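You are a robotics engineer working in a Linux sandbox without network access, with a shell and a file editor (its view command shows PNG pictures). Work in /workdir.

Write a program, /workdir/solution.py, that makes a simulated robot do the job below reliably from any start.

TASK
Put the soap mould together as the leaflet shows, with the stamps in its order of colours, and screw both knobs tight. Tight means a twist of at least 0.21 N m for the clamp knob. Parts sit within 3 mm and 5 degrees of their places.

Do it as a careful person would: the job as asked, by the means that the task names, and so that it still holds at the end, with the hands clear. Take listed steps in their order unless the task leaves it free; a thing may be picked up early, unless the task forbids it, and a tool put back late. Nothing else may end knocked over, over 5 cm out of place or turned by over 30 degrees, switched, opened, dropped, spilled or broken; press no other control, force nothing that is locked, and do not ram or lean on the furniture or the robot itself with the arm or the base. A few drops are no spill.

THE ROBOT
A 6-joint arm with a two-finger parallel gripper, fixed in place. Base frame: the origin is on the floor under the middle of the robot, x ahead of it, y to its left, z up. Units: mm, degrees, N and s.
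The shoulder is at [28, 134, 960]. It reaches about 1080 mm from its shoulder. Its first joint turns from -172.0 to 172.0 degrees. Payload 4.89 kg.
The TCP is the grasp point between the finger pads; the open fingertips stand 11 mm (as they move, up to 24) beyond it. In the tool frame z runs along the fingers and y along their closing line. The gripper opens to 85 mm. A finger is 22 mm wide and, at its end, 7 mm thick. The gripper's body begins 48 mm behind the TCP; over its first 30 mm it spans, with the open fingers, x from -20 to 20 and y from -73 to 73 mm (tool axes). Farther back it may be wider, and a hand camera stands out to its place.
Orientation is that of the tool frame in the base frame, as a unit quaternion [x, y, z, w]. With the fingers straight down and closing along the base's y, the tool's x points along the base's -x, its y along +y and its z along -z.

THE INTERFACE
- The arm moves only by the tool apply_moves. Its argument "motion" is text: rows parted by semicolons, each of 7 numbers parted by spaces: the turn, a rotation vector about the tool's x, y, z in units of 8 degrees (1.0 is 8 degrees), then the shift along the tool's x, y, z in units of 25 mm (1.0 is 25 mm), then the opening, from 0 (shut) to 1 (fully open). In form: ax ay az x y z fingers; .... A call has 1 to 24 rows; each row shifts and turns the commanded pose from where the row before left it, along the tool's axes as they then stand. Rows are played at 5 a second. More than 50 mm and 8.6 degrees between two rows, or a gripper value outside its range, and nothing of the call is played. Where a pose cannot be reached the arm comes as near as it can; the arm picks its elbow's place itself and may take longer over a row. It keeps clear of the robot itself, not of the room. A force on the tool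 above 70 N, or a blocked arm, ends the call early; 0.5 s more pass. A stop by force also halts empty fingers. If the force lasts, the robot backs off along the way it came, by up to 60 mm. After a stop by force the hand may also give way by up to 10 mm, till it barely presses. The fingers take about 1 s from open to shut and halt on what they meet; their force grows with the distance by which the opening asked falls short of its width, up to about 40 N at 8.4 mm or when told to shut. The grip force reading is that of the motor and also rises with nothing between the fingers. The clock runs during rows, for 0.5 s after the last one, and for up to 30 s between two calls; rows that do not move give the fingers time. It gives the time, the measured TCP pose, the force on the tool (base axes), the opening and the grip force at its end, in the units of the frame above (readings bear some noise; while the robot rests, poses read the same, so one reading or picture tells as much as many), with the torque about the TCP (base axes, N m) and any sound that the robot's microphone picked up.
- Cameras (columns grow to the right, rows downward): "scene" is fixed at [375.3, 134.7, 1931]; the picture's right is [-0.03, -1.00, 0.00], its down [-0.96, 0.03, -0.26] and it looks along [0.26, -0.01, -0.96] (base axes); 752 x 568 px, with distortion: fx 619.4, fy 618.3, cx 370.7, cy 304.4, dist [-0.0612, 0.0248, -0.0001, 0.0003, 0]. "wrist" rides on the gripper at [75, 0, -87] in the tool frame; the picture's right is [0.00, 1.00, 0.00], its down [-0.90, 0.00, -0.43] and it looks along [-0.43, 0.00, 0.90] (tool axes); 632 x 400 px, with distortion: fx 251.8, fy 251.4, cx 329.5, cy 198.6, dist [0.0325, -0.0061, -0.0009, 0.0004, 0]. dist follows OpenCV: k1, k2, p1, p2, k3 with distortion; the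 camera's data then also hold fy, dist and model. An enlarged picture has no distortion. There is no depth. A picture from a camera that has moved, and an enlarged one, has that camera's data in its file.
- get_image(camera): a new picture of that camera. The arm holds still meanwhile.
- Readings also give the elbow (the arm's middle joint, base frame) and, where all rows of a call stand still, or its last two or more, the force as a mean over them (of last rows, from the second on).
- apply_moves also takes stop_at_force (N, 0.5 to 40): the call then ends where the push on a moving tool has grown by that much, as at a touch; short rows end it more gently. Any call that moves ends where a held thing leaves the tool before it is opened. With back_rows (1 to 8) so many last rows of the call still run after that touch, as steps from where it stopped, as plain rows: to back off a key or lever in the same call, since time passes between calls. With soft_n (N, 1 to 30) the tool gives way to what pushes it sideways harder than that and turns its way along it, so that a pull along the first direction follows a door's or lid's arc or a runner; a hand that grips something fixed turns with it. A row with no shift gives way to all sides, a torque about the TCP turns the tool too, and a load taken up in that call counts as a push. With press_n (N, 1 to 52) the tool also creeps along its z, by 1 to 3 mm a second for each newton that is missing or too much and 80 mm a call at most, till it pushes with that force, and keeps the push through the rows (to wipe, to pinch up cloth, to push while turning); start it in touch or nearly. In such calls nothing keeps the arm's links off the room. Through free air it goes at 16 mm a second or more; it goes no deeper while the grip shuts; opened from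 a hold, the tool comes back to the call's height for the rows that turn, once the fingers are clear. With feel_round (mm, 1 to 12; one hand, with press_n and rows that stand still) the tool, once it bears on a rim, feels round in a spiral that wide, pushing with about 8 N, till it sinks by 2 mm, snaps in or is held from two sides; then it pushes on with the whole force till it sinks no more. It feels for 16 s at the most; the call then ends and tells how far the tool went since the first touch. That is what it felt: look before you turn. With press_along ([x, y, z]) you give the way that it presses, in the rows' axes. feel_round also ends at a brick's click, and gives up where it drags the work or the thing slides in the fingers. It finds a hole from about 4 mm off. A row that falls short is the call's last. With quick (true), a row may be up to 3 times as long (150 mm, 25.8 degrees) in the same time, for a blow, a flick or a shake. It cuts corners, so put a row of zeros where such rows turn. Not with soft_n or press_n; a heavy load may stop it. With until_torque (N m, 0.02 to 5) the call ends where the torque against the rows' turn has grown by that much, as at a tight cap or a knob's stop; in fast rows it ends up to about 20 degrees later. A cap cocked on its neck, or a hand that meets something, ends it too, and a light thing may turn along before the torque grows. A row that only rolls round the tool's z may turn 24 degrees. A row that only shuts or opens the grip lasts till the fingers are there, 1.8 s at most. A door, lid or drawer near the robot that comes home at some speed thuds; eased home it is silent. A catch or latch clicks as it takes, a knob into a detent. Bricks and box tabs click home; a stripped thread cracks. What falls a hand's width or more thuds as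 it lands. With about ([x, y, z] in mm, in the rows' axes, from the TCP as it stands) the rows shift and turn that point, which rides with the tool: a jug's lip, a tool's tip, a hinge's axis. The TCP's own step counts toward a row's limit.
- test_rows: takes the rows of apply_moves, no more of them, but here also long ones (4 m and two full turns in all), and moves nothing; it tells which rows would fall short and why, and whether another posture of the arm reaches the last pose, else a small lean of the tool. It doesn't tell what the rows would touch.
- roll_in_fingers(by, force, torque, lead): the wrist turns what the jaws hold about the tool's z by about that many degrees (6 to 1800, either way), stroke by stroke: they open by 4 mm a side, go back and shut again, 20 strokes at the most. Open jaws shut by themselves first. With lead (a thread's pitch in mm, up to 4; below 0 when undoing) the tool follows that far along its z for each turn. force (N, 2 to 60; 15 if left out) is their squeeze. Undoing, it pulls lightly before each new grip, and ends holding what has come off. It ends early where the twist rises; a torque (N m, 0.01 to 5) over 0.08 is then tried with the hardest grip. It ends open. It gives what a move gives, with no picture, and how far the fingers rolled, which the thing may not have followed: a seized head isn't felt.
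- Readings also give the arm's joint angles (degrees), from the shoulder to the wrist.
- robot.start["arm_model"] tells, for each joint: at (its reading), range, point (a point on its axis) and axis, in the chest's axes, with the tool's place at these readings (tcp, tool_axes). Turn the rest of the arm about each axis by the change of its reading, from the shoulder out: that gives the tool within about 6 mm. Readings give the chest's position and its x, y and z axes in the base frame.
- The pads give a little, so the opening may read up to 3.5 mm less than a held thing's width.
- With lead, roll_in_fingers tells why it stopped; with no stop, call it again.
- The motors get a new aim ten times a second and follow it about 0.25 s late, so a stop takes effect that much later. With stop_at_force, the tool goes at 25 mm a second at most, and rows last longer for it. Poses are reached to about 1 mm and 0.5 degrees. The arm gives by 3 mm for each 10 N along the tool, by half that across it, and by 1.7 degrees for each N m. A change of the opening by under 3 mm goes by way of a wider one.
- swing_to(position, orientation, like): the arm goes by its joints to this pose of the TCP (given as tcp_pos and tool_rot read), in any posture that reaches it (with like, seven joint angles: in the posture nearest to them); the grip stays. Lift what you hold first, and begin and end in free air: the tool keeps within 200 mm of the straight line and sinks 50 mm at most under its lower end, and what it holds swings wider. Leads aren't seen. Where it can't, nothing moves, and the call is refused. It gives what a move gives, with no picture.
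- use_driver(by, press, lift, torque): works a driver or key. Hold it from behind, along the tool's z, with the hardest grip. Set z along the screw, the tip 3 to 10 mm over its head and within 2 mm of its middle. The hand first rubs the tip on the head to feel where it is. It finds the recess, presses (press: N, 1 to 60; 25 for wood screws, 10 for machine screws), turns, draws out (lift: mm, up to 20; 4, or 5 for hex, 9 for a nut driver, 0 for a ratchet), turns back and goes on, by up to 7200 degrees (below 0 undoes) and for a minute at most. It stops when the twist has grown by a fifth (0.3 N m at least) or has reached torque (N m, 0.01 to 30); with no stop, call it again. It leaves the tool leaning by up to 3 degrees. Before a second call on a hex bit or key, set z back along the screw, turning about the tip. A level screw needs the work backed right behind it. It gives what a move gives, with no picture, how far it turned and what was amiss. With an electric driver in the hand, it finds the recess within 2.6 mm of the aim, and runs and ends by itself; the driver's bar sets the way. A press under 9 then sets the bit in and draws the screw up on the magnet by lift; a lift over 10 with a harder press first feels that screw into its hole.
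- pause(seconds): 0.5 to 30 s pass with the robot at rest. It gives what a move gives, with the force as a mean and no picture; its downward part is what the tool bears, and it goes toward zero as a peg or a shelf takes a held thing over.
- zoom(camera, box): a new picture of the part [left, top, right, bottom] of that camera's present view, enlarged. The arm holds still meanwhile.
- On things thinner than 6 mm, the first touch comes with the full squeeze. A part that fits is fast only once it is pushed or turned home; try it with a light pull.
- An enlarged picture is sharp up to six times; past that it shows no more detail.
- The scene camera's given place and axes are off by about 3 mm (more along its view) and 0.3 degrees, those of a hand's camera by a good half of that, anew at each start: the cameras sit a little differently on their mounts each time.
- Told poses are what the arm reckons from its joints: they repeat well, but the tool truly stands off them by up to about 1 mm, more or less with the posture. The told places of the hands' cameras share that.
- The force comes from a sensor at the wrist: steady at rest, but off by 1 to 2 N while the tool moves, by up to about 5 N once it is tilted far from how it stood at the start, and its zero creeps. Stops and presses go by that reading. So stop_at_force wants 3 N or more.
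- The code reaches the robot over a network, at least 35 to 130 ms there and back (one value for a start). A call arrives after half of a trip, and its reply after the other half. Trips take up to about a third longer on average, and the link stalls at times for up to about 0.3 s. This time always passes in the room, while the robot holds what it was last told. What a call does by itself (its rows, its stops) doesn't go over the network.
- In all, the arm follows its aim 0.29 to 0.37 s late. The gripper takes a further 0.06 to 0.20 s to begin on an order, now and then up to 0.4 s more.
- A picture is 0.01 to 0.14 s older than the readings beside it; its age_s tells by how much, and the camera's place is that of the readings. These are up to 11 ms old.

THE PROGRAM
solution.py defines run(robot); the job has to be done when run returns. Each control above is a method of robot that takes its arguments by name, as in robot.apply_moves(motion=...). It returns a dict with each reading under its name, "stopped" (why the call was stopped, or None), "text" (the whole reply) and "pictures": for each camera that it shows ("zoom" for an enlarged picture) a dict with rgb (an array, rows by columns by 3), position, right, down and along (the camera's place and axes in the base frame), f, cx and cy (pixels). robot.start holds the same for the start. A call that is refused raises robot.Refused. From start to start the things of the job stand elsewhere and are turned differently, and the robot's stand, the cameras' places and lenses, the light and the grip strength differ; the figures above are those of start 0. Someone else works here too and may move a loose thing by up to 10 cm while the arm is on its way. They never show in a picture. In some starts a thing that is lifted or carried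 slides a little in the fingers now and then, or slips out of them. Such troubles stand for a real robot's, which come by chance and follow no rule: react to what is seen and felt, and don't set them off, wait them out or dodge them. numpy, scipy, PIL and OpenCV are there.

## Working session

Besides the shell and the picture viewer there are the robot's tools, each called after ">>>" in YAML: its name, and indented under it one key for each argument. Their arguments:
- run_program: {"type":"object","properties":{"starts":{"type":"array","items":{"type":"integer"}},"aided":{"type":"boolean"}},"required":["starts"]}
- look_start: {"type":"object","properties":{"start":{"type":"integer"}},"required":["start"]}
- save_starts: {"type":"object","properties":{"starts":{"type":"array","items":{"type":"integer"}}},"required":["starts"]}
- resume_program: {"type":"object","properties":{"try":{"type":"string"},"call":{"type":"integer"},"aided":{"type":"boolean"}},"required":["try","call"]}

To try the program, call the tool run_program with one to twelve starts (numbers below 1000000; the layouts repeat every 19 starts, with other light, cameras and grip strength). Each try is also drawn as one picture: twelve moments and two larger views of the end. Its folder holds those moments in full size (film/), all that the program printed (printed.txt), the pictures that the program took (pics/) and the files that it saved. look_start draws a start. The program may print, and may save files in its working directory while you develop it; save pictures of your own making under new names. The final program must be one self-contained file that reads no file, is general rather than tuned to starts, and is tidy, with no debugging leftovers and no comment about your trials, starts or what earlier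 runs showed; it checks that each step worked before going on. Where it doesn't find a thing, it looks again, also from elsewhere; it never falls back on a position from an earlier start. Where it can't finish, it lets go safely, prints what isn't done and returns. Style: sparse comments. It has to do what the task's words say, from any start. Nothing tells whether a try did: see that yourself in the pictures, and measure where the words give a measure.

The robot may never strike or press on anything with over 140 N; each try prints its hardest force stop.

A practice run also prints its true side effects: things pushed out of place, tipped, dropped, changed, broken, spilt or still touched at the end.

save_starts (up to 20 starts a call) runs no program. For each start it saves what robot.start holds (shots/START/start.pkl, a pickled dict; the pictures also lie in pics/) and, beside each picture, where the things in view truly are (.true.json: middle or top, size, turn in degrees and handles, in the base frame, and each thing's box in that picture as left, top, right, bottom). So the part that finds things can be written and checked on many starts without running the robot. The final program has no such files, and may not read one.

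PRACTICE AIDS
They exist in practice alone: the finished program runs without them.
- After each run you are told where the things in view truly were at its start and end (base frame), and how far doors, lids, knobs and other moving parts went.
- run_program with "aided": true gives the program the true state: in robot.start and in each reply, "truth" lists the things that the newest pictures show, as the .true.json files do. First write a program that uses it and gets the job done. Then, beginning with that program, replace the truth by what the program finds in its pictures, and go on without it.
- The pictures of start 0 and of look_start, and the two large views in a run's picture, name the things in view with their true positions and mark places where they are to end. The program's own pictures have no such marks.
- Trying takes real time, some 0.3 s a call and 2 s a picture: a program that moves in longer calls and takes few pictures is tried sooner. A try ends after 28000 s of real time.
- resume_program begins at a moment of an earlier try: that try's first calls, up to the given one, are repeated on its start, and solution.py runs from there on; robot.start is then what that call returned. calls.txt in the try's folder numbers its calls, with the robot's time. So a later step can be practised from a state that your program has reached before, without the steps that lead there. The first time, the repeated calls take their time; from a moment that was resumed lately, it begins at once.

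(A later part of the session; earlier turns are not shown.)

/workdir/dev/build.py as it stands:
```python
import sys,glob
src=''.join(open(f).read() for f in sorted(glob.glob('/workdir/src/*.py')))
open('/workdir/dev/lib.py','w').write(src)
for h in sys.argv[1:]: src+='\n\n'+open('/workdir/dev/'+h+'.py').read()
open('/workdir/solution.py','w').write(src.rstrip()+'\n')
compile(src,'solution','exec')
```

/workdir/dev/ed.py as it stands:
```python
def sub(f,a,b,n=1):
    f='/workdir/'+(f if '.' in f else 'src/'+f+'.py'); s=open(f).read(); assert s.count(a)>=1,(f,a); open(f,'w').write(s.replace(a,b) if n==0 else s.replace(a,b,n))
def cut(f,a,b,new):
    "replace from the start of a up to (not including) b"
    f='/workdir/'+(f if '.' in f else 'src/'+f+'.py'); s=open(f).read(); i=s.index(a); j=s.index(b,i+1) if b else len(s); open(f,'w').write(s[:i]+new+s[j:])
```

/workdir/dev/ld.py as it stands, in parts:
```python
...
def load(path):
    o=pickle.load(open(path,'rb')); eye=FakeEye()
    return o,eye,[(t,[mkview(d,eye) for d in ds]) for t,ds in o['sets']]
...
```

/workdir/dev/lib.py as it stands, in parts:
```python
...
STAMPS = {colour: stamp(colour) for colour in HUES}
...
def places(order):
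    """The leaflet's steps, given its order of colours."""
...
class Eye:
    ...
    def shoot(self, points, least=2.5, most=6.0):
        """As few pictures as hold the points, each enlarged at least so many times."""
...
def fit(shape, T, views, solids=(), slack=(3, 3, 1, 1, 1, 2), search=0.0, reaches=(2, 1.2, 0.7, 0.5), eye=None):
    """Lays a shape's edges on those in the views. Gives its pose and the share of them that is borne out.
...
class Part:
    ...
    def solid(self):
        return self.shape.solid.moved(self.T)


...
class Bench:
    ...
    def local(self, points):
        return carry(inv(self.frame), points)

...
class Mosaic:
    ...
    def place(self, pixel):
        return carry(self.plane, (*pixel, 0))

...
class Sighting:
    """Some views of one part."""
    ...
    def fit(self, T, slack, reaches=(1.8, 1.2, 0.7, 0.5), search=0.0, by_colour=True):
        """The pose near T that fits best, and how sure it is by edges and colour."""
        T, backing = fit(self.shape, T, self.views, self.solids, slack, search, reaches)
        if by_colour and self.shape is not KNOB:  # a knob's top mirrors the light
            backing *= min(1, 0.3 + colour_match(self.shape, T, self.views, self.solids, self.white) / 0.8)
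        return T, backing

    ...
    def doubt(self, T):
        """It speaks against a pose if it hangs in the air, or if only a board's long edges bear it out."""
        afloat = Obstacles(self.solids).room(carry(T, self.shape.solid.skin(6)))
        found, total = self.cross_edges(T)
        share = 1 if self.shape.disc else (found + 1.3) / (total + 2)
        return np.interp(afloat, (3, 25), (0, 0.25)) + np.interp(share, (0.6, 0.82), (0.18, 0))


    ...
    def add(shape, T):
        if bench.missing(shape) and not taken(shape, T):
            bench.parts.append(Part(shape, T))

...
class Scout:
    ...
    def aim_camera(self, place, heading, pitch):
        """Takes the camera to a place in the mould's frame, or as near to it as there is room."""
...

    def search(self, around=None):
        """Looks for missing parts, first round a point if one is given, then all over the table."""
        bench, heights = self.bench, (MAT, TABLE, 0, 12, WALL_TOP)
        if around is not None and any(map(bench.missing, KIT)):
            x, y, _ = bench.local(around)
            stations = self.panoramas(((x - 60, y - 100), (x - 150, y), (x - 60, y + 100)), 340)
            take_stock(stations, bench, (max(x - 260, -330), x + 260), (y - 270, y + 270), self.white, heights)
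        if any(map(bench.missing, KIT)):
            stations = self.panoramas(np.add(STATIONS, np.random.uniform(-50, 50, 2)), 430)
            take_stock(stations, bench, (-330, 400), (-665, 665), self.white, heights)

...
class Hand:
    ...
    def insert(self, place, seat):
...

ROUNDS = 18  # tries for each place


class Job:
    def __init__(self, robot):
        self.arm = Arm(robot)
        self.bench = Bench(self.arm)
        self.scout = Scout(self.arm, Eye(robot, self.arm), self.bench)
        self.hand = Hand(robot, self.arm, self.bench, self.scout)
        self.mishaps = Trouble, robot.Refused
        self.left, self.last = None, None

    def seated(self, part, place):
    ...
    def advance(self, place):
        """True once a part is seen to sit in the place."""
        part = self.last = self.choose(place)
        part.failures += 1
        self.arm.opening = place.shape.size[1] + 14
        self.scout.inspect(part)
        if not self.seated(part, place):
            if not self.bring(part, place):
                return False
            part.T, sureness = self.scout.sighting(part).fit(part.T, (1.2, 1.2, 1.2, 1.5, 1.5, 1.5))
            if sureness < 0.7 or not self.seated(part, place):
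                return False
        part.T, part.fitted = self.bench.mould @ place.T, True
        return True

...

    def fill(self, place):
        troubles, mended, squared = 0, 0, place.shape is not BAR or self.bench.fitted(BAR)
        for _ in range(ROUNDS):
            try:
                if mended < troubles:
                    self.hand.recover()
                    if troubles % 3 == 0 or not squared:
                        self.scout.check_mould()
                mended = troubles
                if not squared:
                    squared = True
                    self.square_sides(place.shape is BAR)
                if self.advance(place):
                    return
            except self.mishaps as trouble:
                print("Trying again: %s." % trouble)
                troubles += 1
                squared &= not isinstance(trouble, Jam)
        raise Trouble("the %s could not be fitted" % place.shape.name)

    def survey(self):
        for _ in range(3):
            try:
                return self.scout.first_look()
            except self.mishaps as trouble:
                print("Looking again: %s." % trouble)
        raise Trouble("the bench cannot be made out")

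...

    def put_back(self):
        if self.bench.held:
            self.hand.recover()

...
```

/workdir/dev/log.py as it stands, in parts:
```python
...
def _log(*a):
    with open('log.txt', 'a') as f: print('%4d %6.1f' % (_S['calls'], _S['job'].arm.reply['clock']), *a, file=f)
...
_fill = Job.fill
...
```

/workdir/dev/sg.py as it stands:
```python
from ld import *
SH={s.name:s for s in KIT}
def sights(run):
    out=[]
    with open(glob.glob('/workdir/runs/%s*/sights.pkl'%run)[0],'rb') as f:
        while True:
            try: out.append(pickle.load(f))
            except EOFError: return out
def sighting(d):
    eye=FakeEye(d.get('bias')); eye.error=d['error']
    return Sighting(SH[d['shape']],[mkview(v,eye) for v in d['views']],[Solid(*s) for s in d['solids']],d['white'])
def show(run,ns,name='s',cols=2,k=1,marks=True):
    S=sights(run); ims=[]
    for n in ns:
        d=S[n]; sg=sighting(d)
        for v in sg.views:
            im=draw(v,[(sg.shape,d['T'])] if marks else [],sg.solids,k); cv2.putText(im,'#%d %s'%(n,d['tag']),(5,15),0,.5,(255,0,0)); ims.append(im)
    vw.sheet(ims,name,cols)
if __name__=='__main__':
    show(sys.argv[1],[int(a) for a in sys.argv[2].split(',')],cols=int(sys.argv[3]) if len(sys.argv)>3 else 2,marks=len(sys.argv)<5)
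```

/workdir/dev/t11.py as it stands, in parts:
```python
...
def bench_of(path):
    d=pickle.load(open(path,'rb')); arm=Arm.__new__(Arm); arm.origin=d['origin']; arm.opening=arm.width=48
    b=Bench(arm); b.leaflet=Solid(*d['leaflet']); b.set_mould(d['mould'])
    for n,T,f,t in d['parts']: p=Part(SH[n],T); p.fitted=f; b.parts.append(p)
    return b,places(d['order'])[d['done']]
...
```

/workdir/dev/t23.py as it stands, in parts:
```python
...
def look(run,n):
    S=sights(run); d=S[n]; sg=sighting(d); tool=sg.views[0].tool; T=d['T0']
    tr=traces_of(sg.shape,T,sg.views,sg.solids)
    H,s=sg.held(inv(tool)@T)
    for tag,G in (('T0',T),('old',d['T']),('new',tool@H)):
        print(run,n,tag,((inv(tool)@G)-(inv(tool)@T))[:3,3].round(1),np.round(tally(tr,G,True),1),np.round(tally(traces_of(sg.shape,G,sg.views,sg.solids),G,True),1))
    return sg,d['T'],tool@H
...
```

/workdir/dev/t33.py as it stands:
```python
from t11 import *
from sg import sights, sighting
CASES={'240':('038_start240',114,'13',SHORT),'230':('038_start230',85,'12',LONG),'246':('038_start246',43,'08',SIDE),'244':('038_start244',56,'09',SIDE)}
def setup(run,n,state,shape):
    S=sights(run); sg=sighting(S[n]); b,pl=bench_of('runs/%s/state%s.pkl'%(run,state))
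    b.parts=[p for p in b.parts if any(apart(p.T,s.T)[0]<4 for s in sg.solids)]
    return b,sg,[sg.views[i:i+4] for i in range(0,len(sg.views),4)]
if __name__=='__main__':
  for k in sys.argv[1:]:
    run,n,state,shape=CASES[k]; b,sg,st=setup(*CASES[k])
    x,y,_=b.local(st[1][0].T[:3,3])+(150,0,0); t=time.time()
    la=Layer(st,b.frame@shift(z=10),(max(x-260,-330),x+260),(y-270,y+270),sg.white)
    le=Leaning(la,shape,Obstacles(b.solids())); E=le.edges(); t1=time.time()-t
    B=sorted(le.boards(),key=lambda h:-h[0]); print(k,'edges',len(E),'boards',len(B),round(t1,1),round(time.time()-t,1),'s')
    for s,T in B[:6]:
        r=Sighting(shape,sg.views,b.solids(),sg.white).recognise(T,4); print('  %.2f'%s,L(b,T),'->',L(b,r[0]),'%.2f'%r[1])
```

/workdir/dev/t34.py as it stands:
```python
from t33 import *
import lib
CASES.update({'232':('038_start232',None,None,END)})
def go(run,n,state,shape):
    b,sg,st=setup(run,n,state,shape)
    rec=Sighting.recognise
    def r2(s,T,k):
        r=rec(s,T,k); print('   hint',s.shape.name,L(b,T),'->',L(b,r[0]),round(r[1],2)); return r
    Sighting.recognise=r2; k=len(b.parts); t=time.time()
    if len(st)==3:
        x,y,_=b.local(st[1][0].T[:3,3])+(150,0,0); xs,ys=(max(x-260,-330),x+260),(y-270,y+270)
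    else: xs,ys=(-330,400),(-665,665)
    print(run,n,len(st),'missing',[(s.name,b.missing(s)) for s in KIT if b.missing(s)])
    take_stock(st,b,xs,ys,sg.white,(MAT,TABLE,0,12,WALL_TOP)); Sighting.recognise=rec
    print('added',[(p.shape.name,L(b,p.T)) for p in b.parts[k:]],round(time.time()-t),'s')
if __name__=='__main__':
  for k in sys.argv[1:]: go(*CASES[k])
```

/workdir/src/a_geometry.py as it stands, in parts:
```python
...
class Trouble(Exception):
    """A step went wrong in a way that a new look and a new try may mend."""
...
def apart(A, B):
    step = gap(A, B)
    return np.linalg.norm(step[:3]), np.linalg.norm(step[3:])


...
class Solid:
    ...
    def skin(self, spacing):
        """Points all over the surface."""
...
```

```bash
cd /workdir && cat dev/log.py | head -80; cat > dev/t40.py <<'EOF'
from t11 import *
from sg import sights, sighting
for run in sys.argv[1:]:
    S=sights(run); f0=sorted(glob.glob('runs/%s*/state*.pkl'%run)); b,pl=bench_of(f0[-1]); P=places(pickle.load(open(f0[0],'rb'))['order'])
    seen=set()
    for n,d in enumerate(S):
        if d['tag'] not in ('weighed',) or len(d['views'])!=12: continue
        key=str(d['views'][0])[:300]
        sg=sighting(d); key=tuple(sg.views[0].T[:3,3].round())
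        if key in seen: continue
        seen.add(key); eye=b.local(sg.views[4].T[:3,3])
        if abs(eye[1])>90 or not -260<eye[0]<-50: continue
        out=[]
        for k,p in enumerate(P):
            seat=b.mould@p.T; there=[s for s in sg.solids if apart(s.T,seat)[0]<1.5 and np.allclose(s.half,p.shape.size/2)]
            s2=Sighting(p.shape,sg.views,[s for s in sg.solids if s not in there],sg.white)
            T,su=s2.fit(seat,(1,1,1,1,1,1)); 
            out.append('%s%d:%.2f'%('+' if there else '-',k,su-s2.doubt(T)*bool(there or k<14)))
        print(run[-3:],n,eye.round(),' '.join(out),flush=True)
EOF
(timeout 500 ./py dev/t40.py 040_start230 040_start232 040_start234 040_start235 040_start237 > v/x1.txt 2>&1 &  timeout 500 ./py dev/t40.py 040_start238 040_start240 040_start241 040_start242 040_start246 > v/x2.txt 2>&1; wait); cat v/x1.txt v/x2.txt
```

```text
import warnings; warnings.simplefilter("ignore")
import pickle, os, time as _t, traceback
np.set_printoptions(precision=1, suppress=True, linewidth=200)
_S = {'n': 0, 'calls': 0}
def _log(*a):
    with open('log.txt', 'a') as f: print('%4d %6.1f' % (_S['calls'], _S['job'].arm.reply['clock']), *a, file=f)
def _p6(T):
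    L = inv(_S['job'].bench.frame) @ T
    return np.r_[L[:3, 3], Rotation.from_matrix(L[:3, :3]).as_euler('xyz', degrees=True)]
def _keep(tag, sg, T0, T):
    _S['n'] += 1; eye = _S['job'].scout.eye
    d = dict(tag=tag, shape=sg.shape.name, T0=T0, T=T, white=sg.white, error=eye.error, bias=eye.bias, solids=[(s.T, s.half, s.disc) for s in sg.solids],
             views=[dict(rgb=cv2.imencode('.jpg', v.rgb, [1, 97, cv2.IMWRITE_JPEG_SAMPLING_FACTOR, cv2.IMWRITE_JPEG_SAMPLING_FACTOR_444])[1], told=v.told, f=v.f, centre=v.centre, opening=v.opening) for v in sg.views])
    with open('sights.pkl', 'ab') as f: pickle.dump(d, f)
    return _S['n'] - 1
def _wrap(cls, name, after):
    old = getattr(cls, name)
    def new(self, *a, **k):
        r = old(self, *a, **k); after(self, r, *a, **k); return r
    setattr(cls, name, new)
import sys as _sys
def _fit_after(sg, r, T, *a, **k):
    who = _sys._getframe(2).f_code.co_name
    if who in ('pick', 'measure_hold', 'advance', 'check_place'): _log('  %s#%d' % (who, _keep(who, sg, T, r[0])), gap(T, r[0]), '%.2f' % r[1])
def _rec_after(sg, r, T, *a):
    who = _sys._getframe(2).f_code.co_name
    if who == 'inspect': _log('  inspect#%d' % _keep(who, sg, T, r[0]), sg.shape.name, _p6(r[0]), gap(T, r[0])[:3], '%.2f' % r[1])
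    elif _S['job'].left: _log('  stock#%d' % _keep(who, sg, T, r[0]), sg.shape.name, _p6(r[0]), '%.2f' % r[1])
_wrap(Sighting, 'fit', _fit_after); _wrap(Sighting, 'recognise', _rec_after)
def _held_after(sg, r, hold):
    tool = sg.views[0].tool; D = r[0] @ inv(hold); d = np.r_[r[0][:3, 3] - hold[:3, 3], gap(np.eye(4), D)[3:]]
    _log('  hold#%d' % _keep('hold', sg, tool @ hold, tool @ r[0]), d, '%.2f' % r[1], 'w', _S['job'].arm.width, 'SLID' * bool(np.abs(d).max() > 1.8))
_wrap(Sighting, 'held', _held_after)
def _move_after(pl, m):
    if m is None: return _log('  plan none')
    _log('  plan', 'final' if m.final else 'stage', 'c%.1f' % m.cost, 'play', m.grip.play, 'tool', _p6(m.start @ inv(m.grip.hold)), '->', _p6(m.end @ inv(m.grip.hold)))
_wrap(Planner, 'next_move', _move_after)
_wrap(Hand, 'tip_in', lambda h, r, *a: _log('  tip', r, 'F', h.arm.force, 'M', np.round(h.arm.reply['moment'], 2).tolist()))
_wrap(Hand, 'push_home', lambda h, r, tool, *a: _log('  push', r, (h.arm.T - tool)[:3, 3], 'F', h.arm.force, 'w', h.arm.width))
_wrap(Hand, 'drop_in', lambda h, r, seat: _log('  drop', np.array([p.T[2, 3] - seat[2, 3] for p in h.bench.parts if apart(p.T, seat)[0] < 15 and max(apart(p.T, seat)[1:]) < 1])))
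def _cal_after(s, r, v): _log('cal', s.bench.mould[:3, 3], np.round(gap(s.bench.frame, s.bench.mould)[3:], 2).tolist(), round(bearing(s.bench.mould[:3, 0]), 2), np.round(gap(np.eye(4), s.eye.error), 2).tolist())
_wrap(Scout, 'calibrate', _cal_after)
_wrap(Scout, 'check_mould', lambda s, r: _log('mould', s.bench.mould[:3, 3], round(bearing(s.bench.mould[:3, 0]), 2)))
def _state():
    job = _S['job']; b = job.bench; e = job.scout.eye
    d = dict(mould=b.mould, leaflet=(b.leaflet.T, b.leaflet.half), parts=[(p.shape.name, p.T, p.fitted, p.tight) for p in b.parts], eye=(e.lens, e.size, e.error, e.bias, e.biases),
             white=job.scout.white, order=job.scout.order, done=20 - len(job.left), opening=job.arm.opening, aim=job.arm.aim, origin=job.arm.origin)
    pickle.dump(d, open('state%02d.pkl' % d['done'], 'wb'))
_fill = Job.fill
def _fill2(job, place):
    _state(); _log('PLACE', 20 - len(job.left), place.shape.name); _fill(job, place)
Job.fill = _fill2
_init = Trouble.__init__
def _tr(self, *a): _init(self, *a); _log('TROUBLE', *a)
Trouble.__init__ = _tr
class _Robot:
    def __init__(s, r): s.r = r; s.start = r.start; s.Refused = r.Refused
    def __getattr__(s, name):
        def call(**k):
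            r = getattr(s.r, name)(**k); _S['calls'] += 1
            odd = {q: v for q, v in r.items() if v and ('sound' in q or 'hear' in q or q == 'stopped' or 'reach' in q)}
            f = np.linalg.norm(r.get('contact_force', [0]))
            if odd or f > 15: _log('    ', name, odd, 'F', r.get('contact_force'), 'w', r.get('gripper_width'), r.get('gripper_force'), 'z', r.get('tcp_pos', [0, 0, 0])[2], *([r['text'].replace('\n', ' ')[-150:]] if name == 'roll_in_fingers' and odd else []))
            return r
        return call
_jinit = Job.__init__
def _ji(job, robot):
    if RESUME:
        d = pickle.load(open(RESUME, 'rb')); robot.start = dict(robot.start); robot.start['pictures'] = {'wrist': d['eye'][0]}
        robot.start['arm_model'] = {'point': [d['origin'] - robot.start['chest position']]}
    _jinit(job, robot); _S['job'] = job
    if RESUME:
        SH = {s.name: s for s in KIT}; b = job.bench; e = job.scout.eye
        b.leaflet = Solid(*d['leaflet']); b.set_mould(d['mould']); e.lens, e.size, e.error, e.bias, e.biases = d['eye']
        for n, T, fitted, tight in d['parts']: p = Part(SH[n], T); p.fitted, p.tight = fitted, tight; b.parts.append(p)
        job.scout.white, job.scout.order, job.arm.opening, job.arm.aim = d['white'], d['order'], d['opening'], d['aim']
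        Scout.first_look = lambda s: None
        globals()['places'] = lambda order, old=places: [old(order)[i] for i in (ONLY or range(d['done'], 20))]
    elif ONLY: globals()['places'] = lambda order, old=places: [old(order)[i] for i in ONLY]
Job.__init__ = _ji
230 13 [-111.  -30.  338.] +0:0.97 +1:0.97 -2:0.03 -3:0.03 -4:0.02 -5:0.02 -6:0.07 -7:0.03 -8:0.53 -9:0.45 -10:0.29 -11:0.29 -12:-0.05 -13:-0.06 -14:0.13 -15:0.14 -16:0.17 -17:0.16 -18:0.30 -19:0.25
230 88 [-232.  -71.  338.] +0:0.88 +1:0.95 +2:0.92 +3:0.95 +4:0.69 +5:0.95 +6:0.95 +7:0.96 +8:0.77 +9:0.95 -10:0.28 -11:0.23 -12:-0.05 -13:-0.06 -14:0.14 -15:0.13 -16:0.16 -17:0.17 -18:0.40 -19:0.24
232 72 [-156.   20.  343.] +0:0.95 +1:0.94 +2:0.93 +3:0.95 +4:0.67 +5:0.93 +6:0.92 +7:0.97 +8:0.93 +9:0.78 +10:0.65 +11:0.95 -12:-0.08 -13:-0.08 -14:0.21 -15:0.10 -16:0.15 -17:0.17 -18:0.27 -19:0.23
234 76 [-154.   -1.  341.] +0:0.21 +1:0.93 +2:0.93 +3:0.95 +4:0.58 +5:0.55 +6:0.04 +7:0.94 +8:0.92 +9:0.98 +10:0.83 +11:0.95 -12:0.19 -13:0.08 -14:0.14 -15:0.19 -16:0.17 -17:0.19 -18:0.38 -19:0.36
234 119 [-124.   24.  341.] +0:0.95 +1:0.95 +2:0.22 +3:0.95 +4:0.49 +5:0.96 +6:0.40 +7:0.90 +8:0.94 +9:0.96 +10:0.83 +11:0.81 +12:0.93 +13:0.83 +14:0.84 +15:0.47 -16:0.18 -17:0.20 -18:0.36 -19:0.36
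235 18 [-111.  -89.  337.] +0:0.97 +1:0.97 +2:0.96 -3:0.09 -4:0.01 -5:0.01 -6:0.01 -7:0.01 -8:0.44 -9:0.34 -10:0.16 -11:0.10 -12:-0.10 -13:-0.09 -14:0.10 -15:0.10 -16:0.13 -17:0.11 -18:0.15 -19:0.20
235 37 [-208.  -61.  338.] +0:0.91 +1:0.95 +2:0.94 +3:0.95 +4:0.96 +5:0.96 -6:0.02 -7:0.01 -8:0.24 -9:0.29 -10:0.19 -11:0.18 -12:-0.09 -13:-0.07 -14:0.12 -15:0.08 -16:0.12 -17:0.10 -18:0.19 -19:0.18
235 79 [-164.  -26.  338.] +0:0.72 +1:0.72 +2:0.96 +3:0.94 +4:0.68 +5:0.81 +6:0.95 +7:0.95 +8:0.90 +9:0.93 +10:0.97 -11:0.11 -12:-0.08 -13:-0.07 -14:0.17 -15:0.09 -16:0.16 -17:0.13 -18:0.26 -19:0.26
235 88 [-240.   47.  337.] +0:0.89 +1:0.79 +2:0.92 +3:0.95 +4:0.79 +5:0.72 +6:0.93 +7:0.95 +8:0.81 +9:0.92 +10:0.98 -11:0.17 -12:-0.06 -13:-0.08 -14:0.15 -15:0.09 -16:0.18 -17:0.13 -18:0.30 -19:0.14
238 91 [-160.   -3.  337.] +0:0.71 +1:0.94 +2:0.96 +3:0.95 +4:0.81 +5:0.97 +6:0.94 +7:0.96 +8:0.41 +9:0.99 +10:0.71 +11:0.81 +12:0.88 +13:0.81 +14:0.72 -15:0.12 -16:0.18 -17:0.15 -18:0.24 -19:0.26
240 43 [-152.   -0.  337.] +0:0.96 +1:0.44 +2:0.72 +3:0.95 +4:0.97 +5:0.44 +6:0.86 +7:0.96 -8:0.24 -9:0.27 -10:0.07 -11:0.07 -12:-0.11 -13:-0.10 -14:0.10 -15:0.09 -16:0.14 -17:0.10 -18:0.22 -19:0.20
240 76 [-174.   81.  336.] +0:0.96 +1:0.93 +2:0.95 +3:0.95 +4:0.68 +5:0.94 +6:0.97 +7:0.97 +8:0.88 +9:0.86 +10:0.51 +11:0.96 -12:-0.11 -13:-0.10 -14:0.09 -15:0.09 -16:0.13 -17:0.13 -18:0.40 -19:0.22
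240 129 [-192.   53.  337.] +0:0.91 +1:0.96 +2:0.92 +3:0.89 +4:0.91 +5:0.96 +6:0.78 +7:0.96 +8:0.47 +9:0.92 +10:0.63 +11:0.81 +12:0.84 +13:0.53 +14:0.82 +15:0.78 +16:0.96 +17:0.98 -18:0.22 -19:0.16
240 168 [-192.   53.  336.] +0:0.94 +1:0.95 +2:0.94 +3:0.94 +4:0.96 +5:0.97 +6:0.89 +7:0.96 +8:0.49 +9:0.92 +10:0.51 +11:0.82 +12:0.98 +13:0.76 +14:0.82 +15:0.78 +16:0.95 +17:0.98 +18:0.45 -19:0.18
241 48 [-70.   2. 337.] +0:0.95 +1:0.94 +2:0.96 +3:0.95 +4:0.97 +5:0.96 +6:0.96 +7:0.94 -8:0.40 -9:0.43 -10:0.06 -11:0.07 -12:-0.13 -13:-0.11 -14:0.07 -15:0.08 -16:0.09 -17:0.08 -18:0.19 -19:0.21
241 64 [-226.    2.  338.] +0:0.95 +1:0.92 +2:0.95 +3:0.95 +4:0.95 +5:0.94 +6:0.95 +7:0.95 +8:0.70 -9:0.16 -10:0.08 -11:0.14 -12:-0.10 -13:-0.10 -14:0.09 -15:0.09 -16:0.09 -17:0.09 -18:0.15 -19:0.15
242 69 [-154.   19.  341.] +0:0.95 +1:0.95 +2:0.94 +3:0.95 +4:0.63 +5:0.97 +6:0.96 +7:0.95 +8:0.86 +9:0.69 +10:0.58 +11:0.96 -12:-0.09 -13:-0.09 -14:0.11 -15:0.09 -16:0.14 -17:0.15 -18:0.38 -19:0.21
242 98 [-167.   -1.  340.] +0:0.06 +1:0.84 +2:0.94 +3:0.94 +4:0.96 +5:0.22 +6:0.70 +7:0.97 +8:0.86 +9:0.98 +10:0.78 +11:0.81 +12:0.79 +13:0.42 +14:0.56 -15:0.11 -16:0.15 -17:0.15 -18:0.26 -19:0.26
246 53 [-229.    1.  339.] +0:0.95 +1:0.93 +2:0.95 +3:0.94 +4:0.96 +5:0.94 +6:0.96 +7:0.95 +8:0.66 -9:0.23 -10:0.20 -11:0.17 -12:-0.08 -13:-0.09 -14:0.11 -15:0.11 -16:0.09 -17:0.11 -18:0.17 -19:0.19
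246 92 [-153.   19.  339.] +0:0.08 +1:0.95 +2:0.94 +3:0.96 +4:0.20 +5:0.91 +6:0.95 +7:0.96 +8:0.92 +9:0.81 +10:0.72 +11:0.79 +12:0.87 -13:-0.03 -14:0.33 -15:0.12 -16:0.17 -17:0.16 -18:0.24 -19:0.21
```

```bash
cd /workdir && cat > dev/e1.py <<'EOF'
from ed import *
sub('h_job','''    def search(self, around=None):''','''    def unseated_stamps(self):
        """A part that falls on the mould can knock a fitted stamp off its peg."""
        stamps = [part for part in self.bench.parts if part.place and part.shape in STAMPS.values()]
        self.aim_camera((-20, 0, 280), 180, 0)
        views = self.eye.shoot(np.vstack([part.solid.skin(25) for part in stamps]), 3)
        return [part for part in stamps if self.sighting(part, views).fit(part.T, (1, 1, 1, 1, 1, 1))[1] < 0.5]

    def search(self, around=None):''')
sub('h_job','part.place and part.shape in','part.fitted and part.shape in')
sub('h_job','''        part.T, part.fitted = self.bench.mould @ place.T, True
''','''        part.T, part.fitted, self.filled[part] = self.bench.mould @ place.T, True, place
''')
sub('h_job','''        self.left, self.last = None, None
''','''        self.left, self.last, self.filled = None, None, {}
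''')
sub('h_job','''    def fill(self, place):
''','''    def fill(self, place):
        """Fits a part in this place. Gives the number of troubles on the way."""
''')
sub('h_job','''                if self.advance(place):
                    return
''','''                if self.advance(place):
                    return troubles
''')
cut('h_job','    def survey(self):','    def put_back(','''    def survey(self, look):
        for _ in range(3):
            try:
                return look()
            except self.mishaps as trouble:
                print("Looking again: %s." % trouble)
        raise Trouble("the bench cannot be made out")

    def assemble(self):
        self.survey(self.scout.first_look)
        self.left = places(self.scout.order)
        for _ in range(len(self.left) + REFITS):
            troubles = self.fill(self.left[0])
            self.left.pop(0)
            if troubles or not self.left:
                for stamp in self.survey(self.scout.unseated_stamps):
                    stamp.fitted = False
                    self.left.insert(0, self.filled[stamp])
            if not self.left:
                return

''')
sub('h_job','''ROUNDS = 18  # tries for each place
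''','''ROUNDS = 18  # tries for each place
REFITS = 4  # how often a place may be filled anew
''')
sub('h_job','''                for stamp in self.survey(self.scout.unseated_stamps):
                    stamp.fitted = False
                    self.left.insert(0, self.filled[stamp])''','''                for part in self.survey(self.scout.unseated_stamps):
                    part.fitted = False
                    self.left.insert(0, self.filled[part])''')
sub('dev/log.py',"_log('PLACE', 20 - len(job.left), place.shape.name); _fill(job, place)","_log('PLACE', 20 - len(job.left), place.shape.name); return _fill(job, place)")
sub('dev/log.py',"'check_place')","'<listcomp>', 'unseated_stamps')")
EOF
./py dev/e1.py && grep -n "fill" dev/{drop,dropx,fast,flip,r}.py; python dev/build.py log; ./py -c "import sys; print(sys.version)"; cat dev/drop.py dev/fast.py dev/dropx.py
```

```text
dev/dropx.py:32:_fill3 = Job.fill
dev/dropx.py:33:def _fill4(job, place):
dev/dropx.py:35:    try: _fill3(job, place)
dev/dropx.py:41:Job.fill = _fill4
dev/flip.py:17:_fill3 = Job.fill
dev/flip.py:18:def _fill4(job, place):
dev/flip.py:35:    try: _fill3(job, place)
dev/flip.py:41:Job.fill = _fill4
3.13.15 (main, Aug  5 2026, 12:25:43) [GCC 15.3.0]
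DROPS = {}
_insert = Hand.insert
_rng = np.random.default_rng()
def _drop_insert(hand, place, seat):
    job = _S['job']; name = place.shape.name.split()[-1] if place.shape.disc else place.shape.name
    if not DROPS.get(name): return _insert(hand, place, seat)
    mode = DROPS[name].pop(0)
    if mode is None: return _insert(hand, place, seat)
    arm, bench = hand.arm, hand.bench
    goal = raised(seat, place.mouth + 24) @ inv(bench.hold)
    way, last = [], arm.aim
    for T in bench.route(goal): way += arm.between(last, T, 20); last = T
    n = int(len(way) * mode)
    if n: arm.play(way[:n])
    _log('DROP', name, mode, _p6(arm.T @ bench.hold))
    arm.opening = min(85, hand.grip.width + 25)
    arm.play(way[n:n + 4] + way[n:n + 4][-1:] * 3 or [arm.aim] * 4); arm.set_fingers(0)
    raise Trouble('dropped on purpose')
Hand.insert = _drop_insert
def _screw(self, seat):
    knob = self.bench.held
    self.arm.read(self.robot.roll_in_fingers(by=90, force=25, torque=TIGHT, lead=THREAD_PITCH))
    self.let_go(); knob.T = pose(seat[:3, :3], (*seat[:2, 3], knob.T[2, 3])); knob.tight = True
Hand.screw = _screw
_seated = Job.seated
Job.seated = lambda job, part, place: part.tight and np.hypot(*(part.T - job.bench.mould @ place.T)[:2, 3]) < 2.4 if part.shape is KNOB else _seated(job, part, place)
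class _Done(Exception): pass
_rng = np.random.default_rng()
LATEST = 0.5
def _drop_insert(hand, place, seat):
    job = _S['job']; arm, bench = hand.arm, hand.bench
    part = bench.held
    if _S['dropped']:
        _log('RECOVERED', place.shape.name)
        hand.set_down(Planner(bench, part, None).parking(hand.grip)); part.used = True
        raise _Done()
    _S['dropped'] = True
    _S['spare'] = [p for p in bench.parts if p.shape is place.shape and p is not part]
    mode = _rng.uniform(0, LATEST)
    goal = raised(seat, place.mouth + 24) @ inv(bench.hold)
    way, last = [], arm.aim
    for T in bench.route(goal): way += arm.between(last, T, 20); last = T
    n = int(len(way) * mode)
    if n: arm.play(way[:n])
    _log('DROP', place.shape.name, '%.2f' % mode, _p6(arm.T @ bench.hold))
    arm.opening = min(85, hand.grip.width + 25)
    arm.play(way[n:n + 3] + way[n:n + 3][-1:] * 3 or [arm.aim] * 4); arm.set_fingers(0)
    raise Trouble('dropped on purpose')
Hand.insert = _drop_insert
_choose = Job.choose
def _choose2(job, place):
    hide = [p for p in job.bench.parts if p in _S['spare'] or getattr(p, 'used', False) and not _S['dropped']]
    for p in hide: p.fitted = True
    try: return _choose(job, place)
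    finally:
        for p in hide: p.fitted = False
Job.choose = _choose2
_fill3 = Job.fill
def _fill4(job, place):
    _S['dropped'], _S['spare'] = False, []
    try: _fill3(job, place)
    except _Done: pass
    except Trouble as t:
        _log('FAILED', place.shape.name, t)
        try: job.hand.recover()
        except Trouble: pass
Job.fill = _fill4
```

```bash
cd /workdir && cat > dev/t41.py <<'EOF'
from t34 import *
for a in sys.argv[1:]:
    run,n,st,sh=a.split(','); go(run,int(n),st,globals()[sh])
EOF
(timeout 550 ./py dev/t41.py 040_start230,57,10,END 040_start234,58,10,END 040_start234,119,16,BAR > v/x1.txt 2>&1 &  timeout 550 ./py dev/t41.py 040_start235,79,11,END 040_start238,94,15,SHORT 040_start237,54,10,END > v/x2.txt 2>&1; wait); cat v/x1.txt v/x2.txt; grep -n "DROP\|drop" runs/040_start235/log.txt | head -20
```

```text
040_start230 57 3 missing [('mould end', 1)]
   hint mould end [-87. -43.  60.   0.   0. -90.] -> [-87. -42.  56.  -4.   1. -90.] 0.68
   hint mould end [ 11. 113.   5.  90.   0.  54.] -> [ 11. 112.  15. 116.   0.  54.] 0.86
   hint mould end [ 89. -13.  45.  90.   0.  89.] -> [ 82.   7.  33. -26.   2.  89.] 0.75
   hint mould end [103. -61.  15.  90.   0.  90.] -> [104. -57.  16. -92.  -1.  88.] 0.5
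   hint mould end [ -87.   43.   56. -176.   -1.   90.] -> [-87.  43.  55.   5.  -0.  90.] 0.63
   hint mould end [  80.  178.   49. -152.   -9.  -95.] -> [  81.  161.   51. -157.   -9.  -96.] 0.4
   hint mould end [   8.  113.   12. -106.   -3. -126.] -> [  10.  113.   14.   59.   -0. -126.] 0.91
   hint mould end [ -77.  -11.   55. -176.   -0.   90.] -> [-77.  -8.  54.   5.  -0.  90.] 0.54
added [('mould end', array([  10.,  113.,   14.,   59.,   -0., -126.]))] 16 s
040_start234 58 3 missing [('mould end', 1)]
   hint mould end [-25. 150.  20.   0.   0. 106.] -> [-25. 150.  20. 180.  -0. 106.] 0.97
   hint mould end [-90. -43.  60.   0.   0. -90.] -> [ -89.  -43.   56. -179.   -0.  -90.] 0.6
   hint mould end [-19. 154.   0.   0.   0. 106.] -> [-19. 154.  -4.   1.   0. 106.] 0.68
   hint mould end [43. 68. 30.  0.  0. 90.] -> [42. 69. 32.  0. -0. 89.] 0.51
added [('mould end', array([-25., 150.,  20., 180.,  -0., 106.]))] 9 s
040_start234 119 3 missing [('clamp bar', 1)]
   hint clamp bar [ 47. -34.  32.  90.   0. 174.] -> [ 47. -35.  35.  93.   0. 175.] 0.76
   hint clamp bar [ 46. -38.  50.   0.   0.  -4.] -> [ 47. -43.  43.   0.  -0.  -6.] 0.94
   hint clamp bar [ 30. -36.  57.  90.   0. 174.] -> [ 27. -30.  59. -90.  -0. 174.] 0.63
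   hint clamp bar [ 31. -20.  57.  90.   0. 175.] -> [ 29. -21.  58.  90.  -1. 174.] 0.6
added [('clamp bar', array([ 47., -43.,  43.,   0.,  -0.,  -6.]))] 10 s
040_start235 79 3 missing [('mould end', 1)]
   hint mould end [-9. 53. 30.  0.  0. -3.] -> [-13.  52.  46.  -0.  13.  -3.] 0.53
   hint mould end [ -8. 132.  45.  90.   0. 180.] -> [ -8. 132.  44.  87.   0. 180.] 0.42
   hint mould end [-92.  84.   0.   0.   0. -90.] -> [-92.  83.   2.  -2.   1. -90.] 0.5
   hint mould end [-11.  65.  20.   0.   0.  -8.] -> [-10.  63.  24.  -4.   3.  -7.] 0.39
   hint mould end [-88. -61.  60. 178.   3. -90.] -> [-88. -42.  54.  -2.   1. -90.] 0.55
   hint mould end [-97.  41.  81.   4.   0.  90.] -> [ -97.   42.   82. -178.   -0.   90.] 0.13
   hint mould end [ -90.   47.   29. -180.    1.   90.] -> [ -92.   45.   25. -174.    1.   90.] 0.48
   hint mould end [ -13.   52.   40. -177.   17.    4.] -> [-13.  52.  42.   1.  18.   4.] 0.97
added [('mould end', array([-13.,  52.,  42.,   1.,  18.,   4.]))] 18 s
040_start238 94 3 missing [('short divider', 1)]
   hint short divider [ 20.  95.  20.   0.   0. -21.] -> [ 19.  94.  22.   1.   0. -21.] 0.32
   hint short divider [ 10.  92.  30.   0.   0. 159.] -> [  9.  90.  30.   6.   1. 158.] 0.28
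   hint short divider [  9.  72.   0.   0.   0. 180.] -> [  4.  68.  -2.  -6.   2. 179.] 0.11
   hint short divider [ 26. 107.   0.   0.   0. -21.] -> [ 25. 110.   3.   7.   2. -19.] 0.36
   hint short divider [ -5. -49.  70.   8.  -4. -91.] -> [ -7. -43.  67.  10.  -0. -90.] 0.5
   hint short divider [ -8. -12.  85. -13.   7.  89.] -> [ -9. -12.  85. -17.   7.  89.] 0.29
   hint short divider [ 3. 62. 93. 35. 23. -3.] -> [-0. 58. 92. 41. 25. -1.] 0.16
   hint short divider [   5.  -41.   32. -166.   10.  -87.] -> [   4.  -56.   25. -166.   10.  -88.] 0.7
added [('short divider', array([ -7., -43.,  67.,  10.,  -0., -90.]))] 14 s
040_start237 54 3 missing [('mould end', 1)]
   hint mould end [-31. 143.   5.  90.   0.  77.] -> [-31. 147.  10.  87.   9.  75.] 0.96
   hint mould end [-90. -43.  60.   0.   0. -90.] -> [-89. -43.  57. 177.  -2. -90.] 0.56
   hint mould end [-87. 103.  60.   0.   0.  89.] -> [-89.  95.  57.   2.   0.  90.] 0.54
   hint mould end [ -37.  147.   45.   90.    0. -102.] -> [ -36.  147.   42.  -83.    1. -103.] 0.58
added [('mould end', array([-31., 147.,  10.,  87.,   9.,  75.]))] 9 s
63: 258  349.9 DROP stamp 0.6983990808095604 [-106.3 -125.3   48.3    0.1   -0.2    9.5]
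64: 260  353.8 TROUBLE dropped on purpose
128: 487  705.6   drop [0.3]
135: 509  734.3 DROP mould end 0.6140264868208811 [-27.6  49.2 108.    0.6   0.4   0. ]
136: 511  738.0 TROUBLE dropped on purpose
```

```bash
cd /workdir && grep -n -A48 "PLACE 15" runs/040_start238/log.txt | cut -c1-170; ./py dev/sg.py 040_start238 94 4 nomarks
```

```text
157: 553  740.2 PLACE 15 short divider
158- 557  745.9   inspect#88 short divider [-59.9 419.3   2.2   0.6  -0.1   0. ] [ 0.3  0.1 -0.5] 0.94
159- 557  745.9   plan final c3.1 play 14 tool [ -43.9  419.    30.6  179.4    0.1 -180. ] -> [ 16.  -60.   48.4 180.   -0.  180. ]
160- 560  750.3   pick#89 [-0.2 -0.   0.1 -0.1 -0.1 -0. ] 0.91
161- 568  759.0   hold#90 [ 0.  -0.4 -0.2  0.7 -0.   0.1] 0.93 w 4.0 
162- 569  765.5 DROP short divider 0.7371101253288286 [-17.4  72.7 108.4  -0.2   0.1  -0. ]
163- 571  768.9 TROUBLE dropped on purpose
164- 588  776.5   stock#91 short divider [ 16.9  94.4  23.4  -1.8   0.8 158.3] 0.35
165- 588  776.5   stock#92 short divider [  4.4  67.9  -2.5  -6.    2.3 179.4] 0.31
166- 588  776.5   stock#93 short divider [ 15.1  89.   30.9  -1.2   0.3 158.6] 0.38
167- 588  776.5   stock#94 short divider [  -6.4   12.8   60.4 -179.9   -0.1    0.2] 0.37
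168- 588  776.5   stock#95 short divider [ -9.  -42.   76.3 -11.9  -0.9  90.7] 0.43
169- 588  776.5   stock#96 short divider [ -4.8   0.1 108.4   3.4   1.3   0.7] -0.06
170- 588  776.5   stock#97 short divider [   4.7   57.    92.6 -135.2   25.2   -0.8] 0.24
171- 588  776.5   stock#98 short divider [   0.8  -47.8   30.2 -110.9  -75.  -152.3] 0.66
172- 618  806.1   stock#99 short divider [346.7  40.3   0.    0.    0.  -86.3] -0.03
173- 618  806.1   stock#100 short divider [ 365.8 -246.6   -5.     0.     0.   -86.5] -0.03
174- 618  806.1   stock#101 short divider [ 187.2 -151.2    1.1   11.9   -4.5  -87. ] 0.71
175- 618  806.1   stock#102 short divider [ 182.9 -146.2   17.9   10.6    1.8  -85.7] 0.62
176- 618  806.1   stock#103 short divider [168.9  83.7  11.4 -13.5 -10.9  96.6] 0.60
177- 618  806.1   stock#104 short divider [ 172.  -110.1   58.2   13.1   -2.8  -86.3] 0.42
178- 618  806.1   stock#105 short divider [ 172.4  -71.7   45.8   37.4  -69.8 -121.8] 0.50
179- 618  806.1   stock#106 short divider [  5.9  70.7  79.4 133.9  23.2   1.5] 0.28
180- 622  842.1   inspect#107 short divider [170.3  87.2   8.3  -6.3  -0.   93.9] [ 2.6 -0.8 -4. ] 0.38
181- 622  842.1 TROUBLE a short divider is not where it was
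182- 638  849.7   stock#108 short divider [  -2.7   62.9   -4.1 -177.    -5.6 -179.8] 0.84
183- 638  849.7   stock#109 short divider [   5.5   67.2   61.     1.    -2.2 -179.5] 0.73
184- 638  849.7   stock#110 short divider [  1.2 -22.6  61.   -2.8  -0.6 -89.7] 0.61
185- 638  849.7   stock#111 short divider [172.2  95.4 -13.2  -5.9   3.   92.8] 0.61
186- 638  849.7   stock#112 short divider [  5.2  67.1  60.1   1.3 -25.3 179.1] 0.92
187- 638  849.7   stock#113 short divider [177.   26.    1.6  57.2  74.9 -29.8] 0.57
188- 638  849.7   stock#114 short divider [ 4.5 66.3 43.9 -0.6 15.1 -0.3] 0.74
189- 638  849.7   stock#115 short divider [215.6  63.2  88.2  14.8   0.3 -85.9] 0.55
190- 642  873.4   inspect#116 short divider [  5.6  67.1  60.1   1.  -25.2 179.1] [-0.3 -0.1  0.2] 0.91
191- 642  873.4   plan final c3.6 play 14 tool [  32.1   67.2   79.  -179.   -25.2  179.1] -> [ 16.  -60.   48.4 180.   -0.  180. ]
192- 645  877.2   pick#117 [ 0.4  0.1  0.1  0.   0.1 -0. ] 0.94
193- 653  886.0   hold#118 [ 0.1 -0.3  0.   0.5 -0.   0. ] 0.93 w 4.0 
194- 656  889.6   hold#119 [-0.1 -0.1  0.   0.4  0.  -0. ] 0.86 w 4.0 
195- 660  896.6   hold#120 [-0.1 -0.1  0.   0.3  0.  -0.1] 0.87 w 4.0 
196- 660  896.6   tip True F [ 0.8 -1.1  0.8] M [0.12, 0.11, 0.02]
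197- 661  900.1   push True [ 0.4 -0.2 -2.4] F [ 1.1 -0.3  1. ] w 4.0
198- 666  905.1      apply_moves {'stopped': "stopped in row 5: the force on the tool changed by as much as was asked; the commanded pose now lies on the row's line, as f
199- 668  908.9   drop [0.4]
200- 670  908.9   advance#121 [ 0.   0.2  0.4 -0.1 -0.1  0.1] 0.92
201- 670  908.9 PLACE 16 clamp bar
202- 680  926.9   shut mould side [ 0.4  0.1 -0.4  0.1 -0.2 -0.1] F [ 0.5 -0.6  1. ] M [0.05, 0.11, -0.01]
203- 682  929.1   push True [0.6 0.4 0.4] F [-3.2 -2.5  6.7] w 12.0
204- 694  948.3   shut mould side [ 0.3 -0.3  0.6  0.1 -0.2 -0.2] F [ 1.  -0.5  1. ] M [0.07, 0.05, -0.02]
205- 696  950.5   push True [-0.6  0.3 -0.5] F [ 3.1 -0.5  4. ] w 12.0
```

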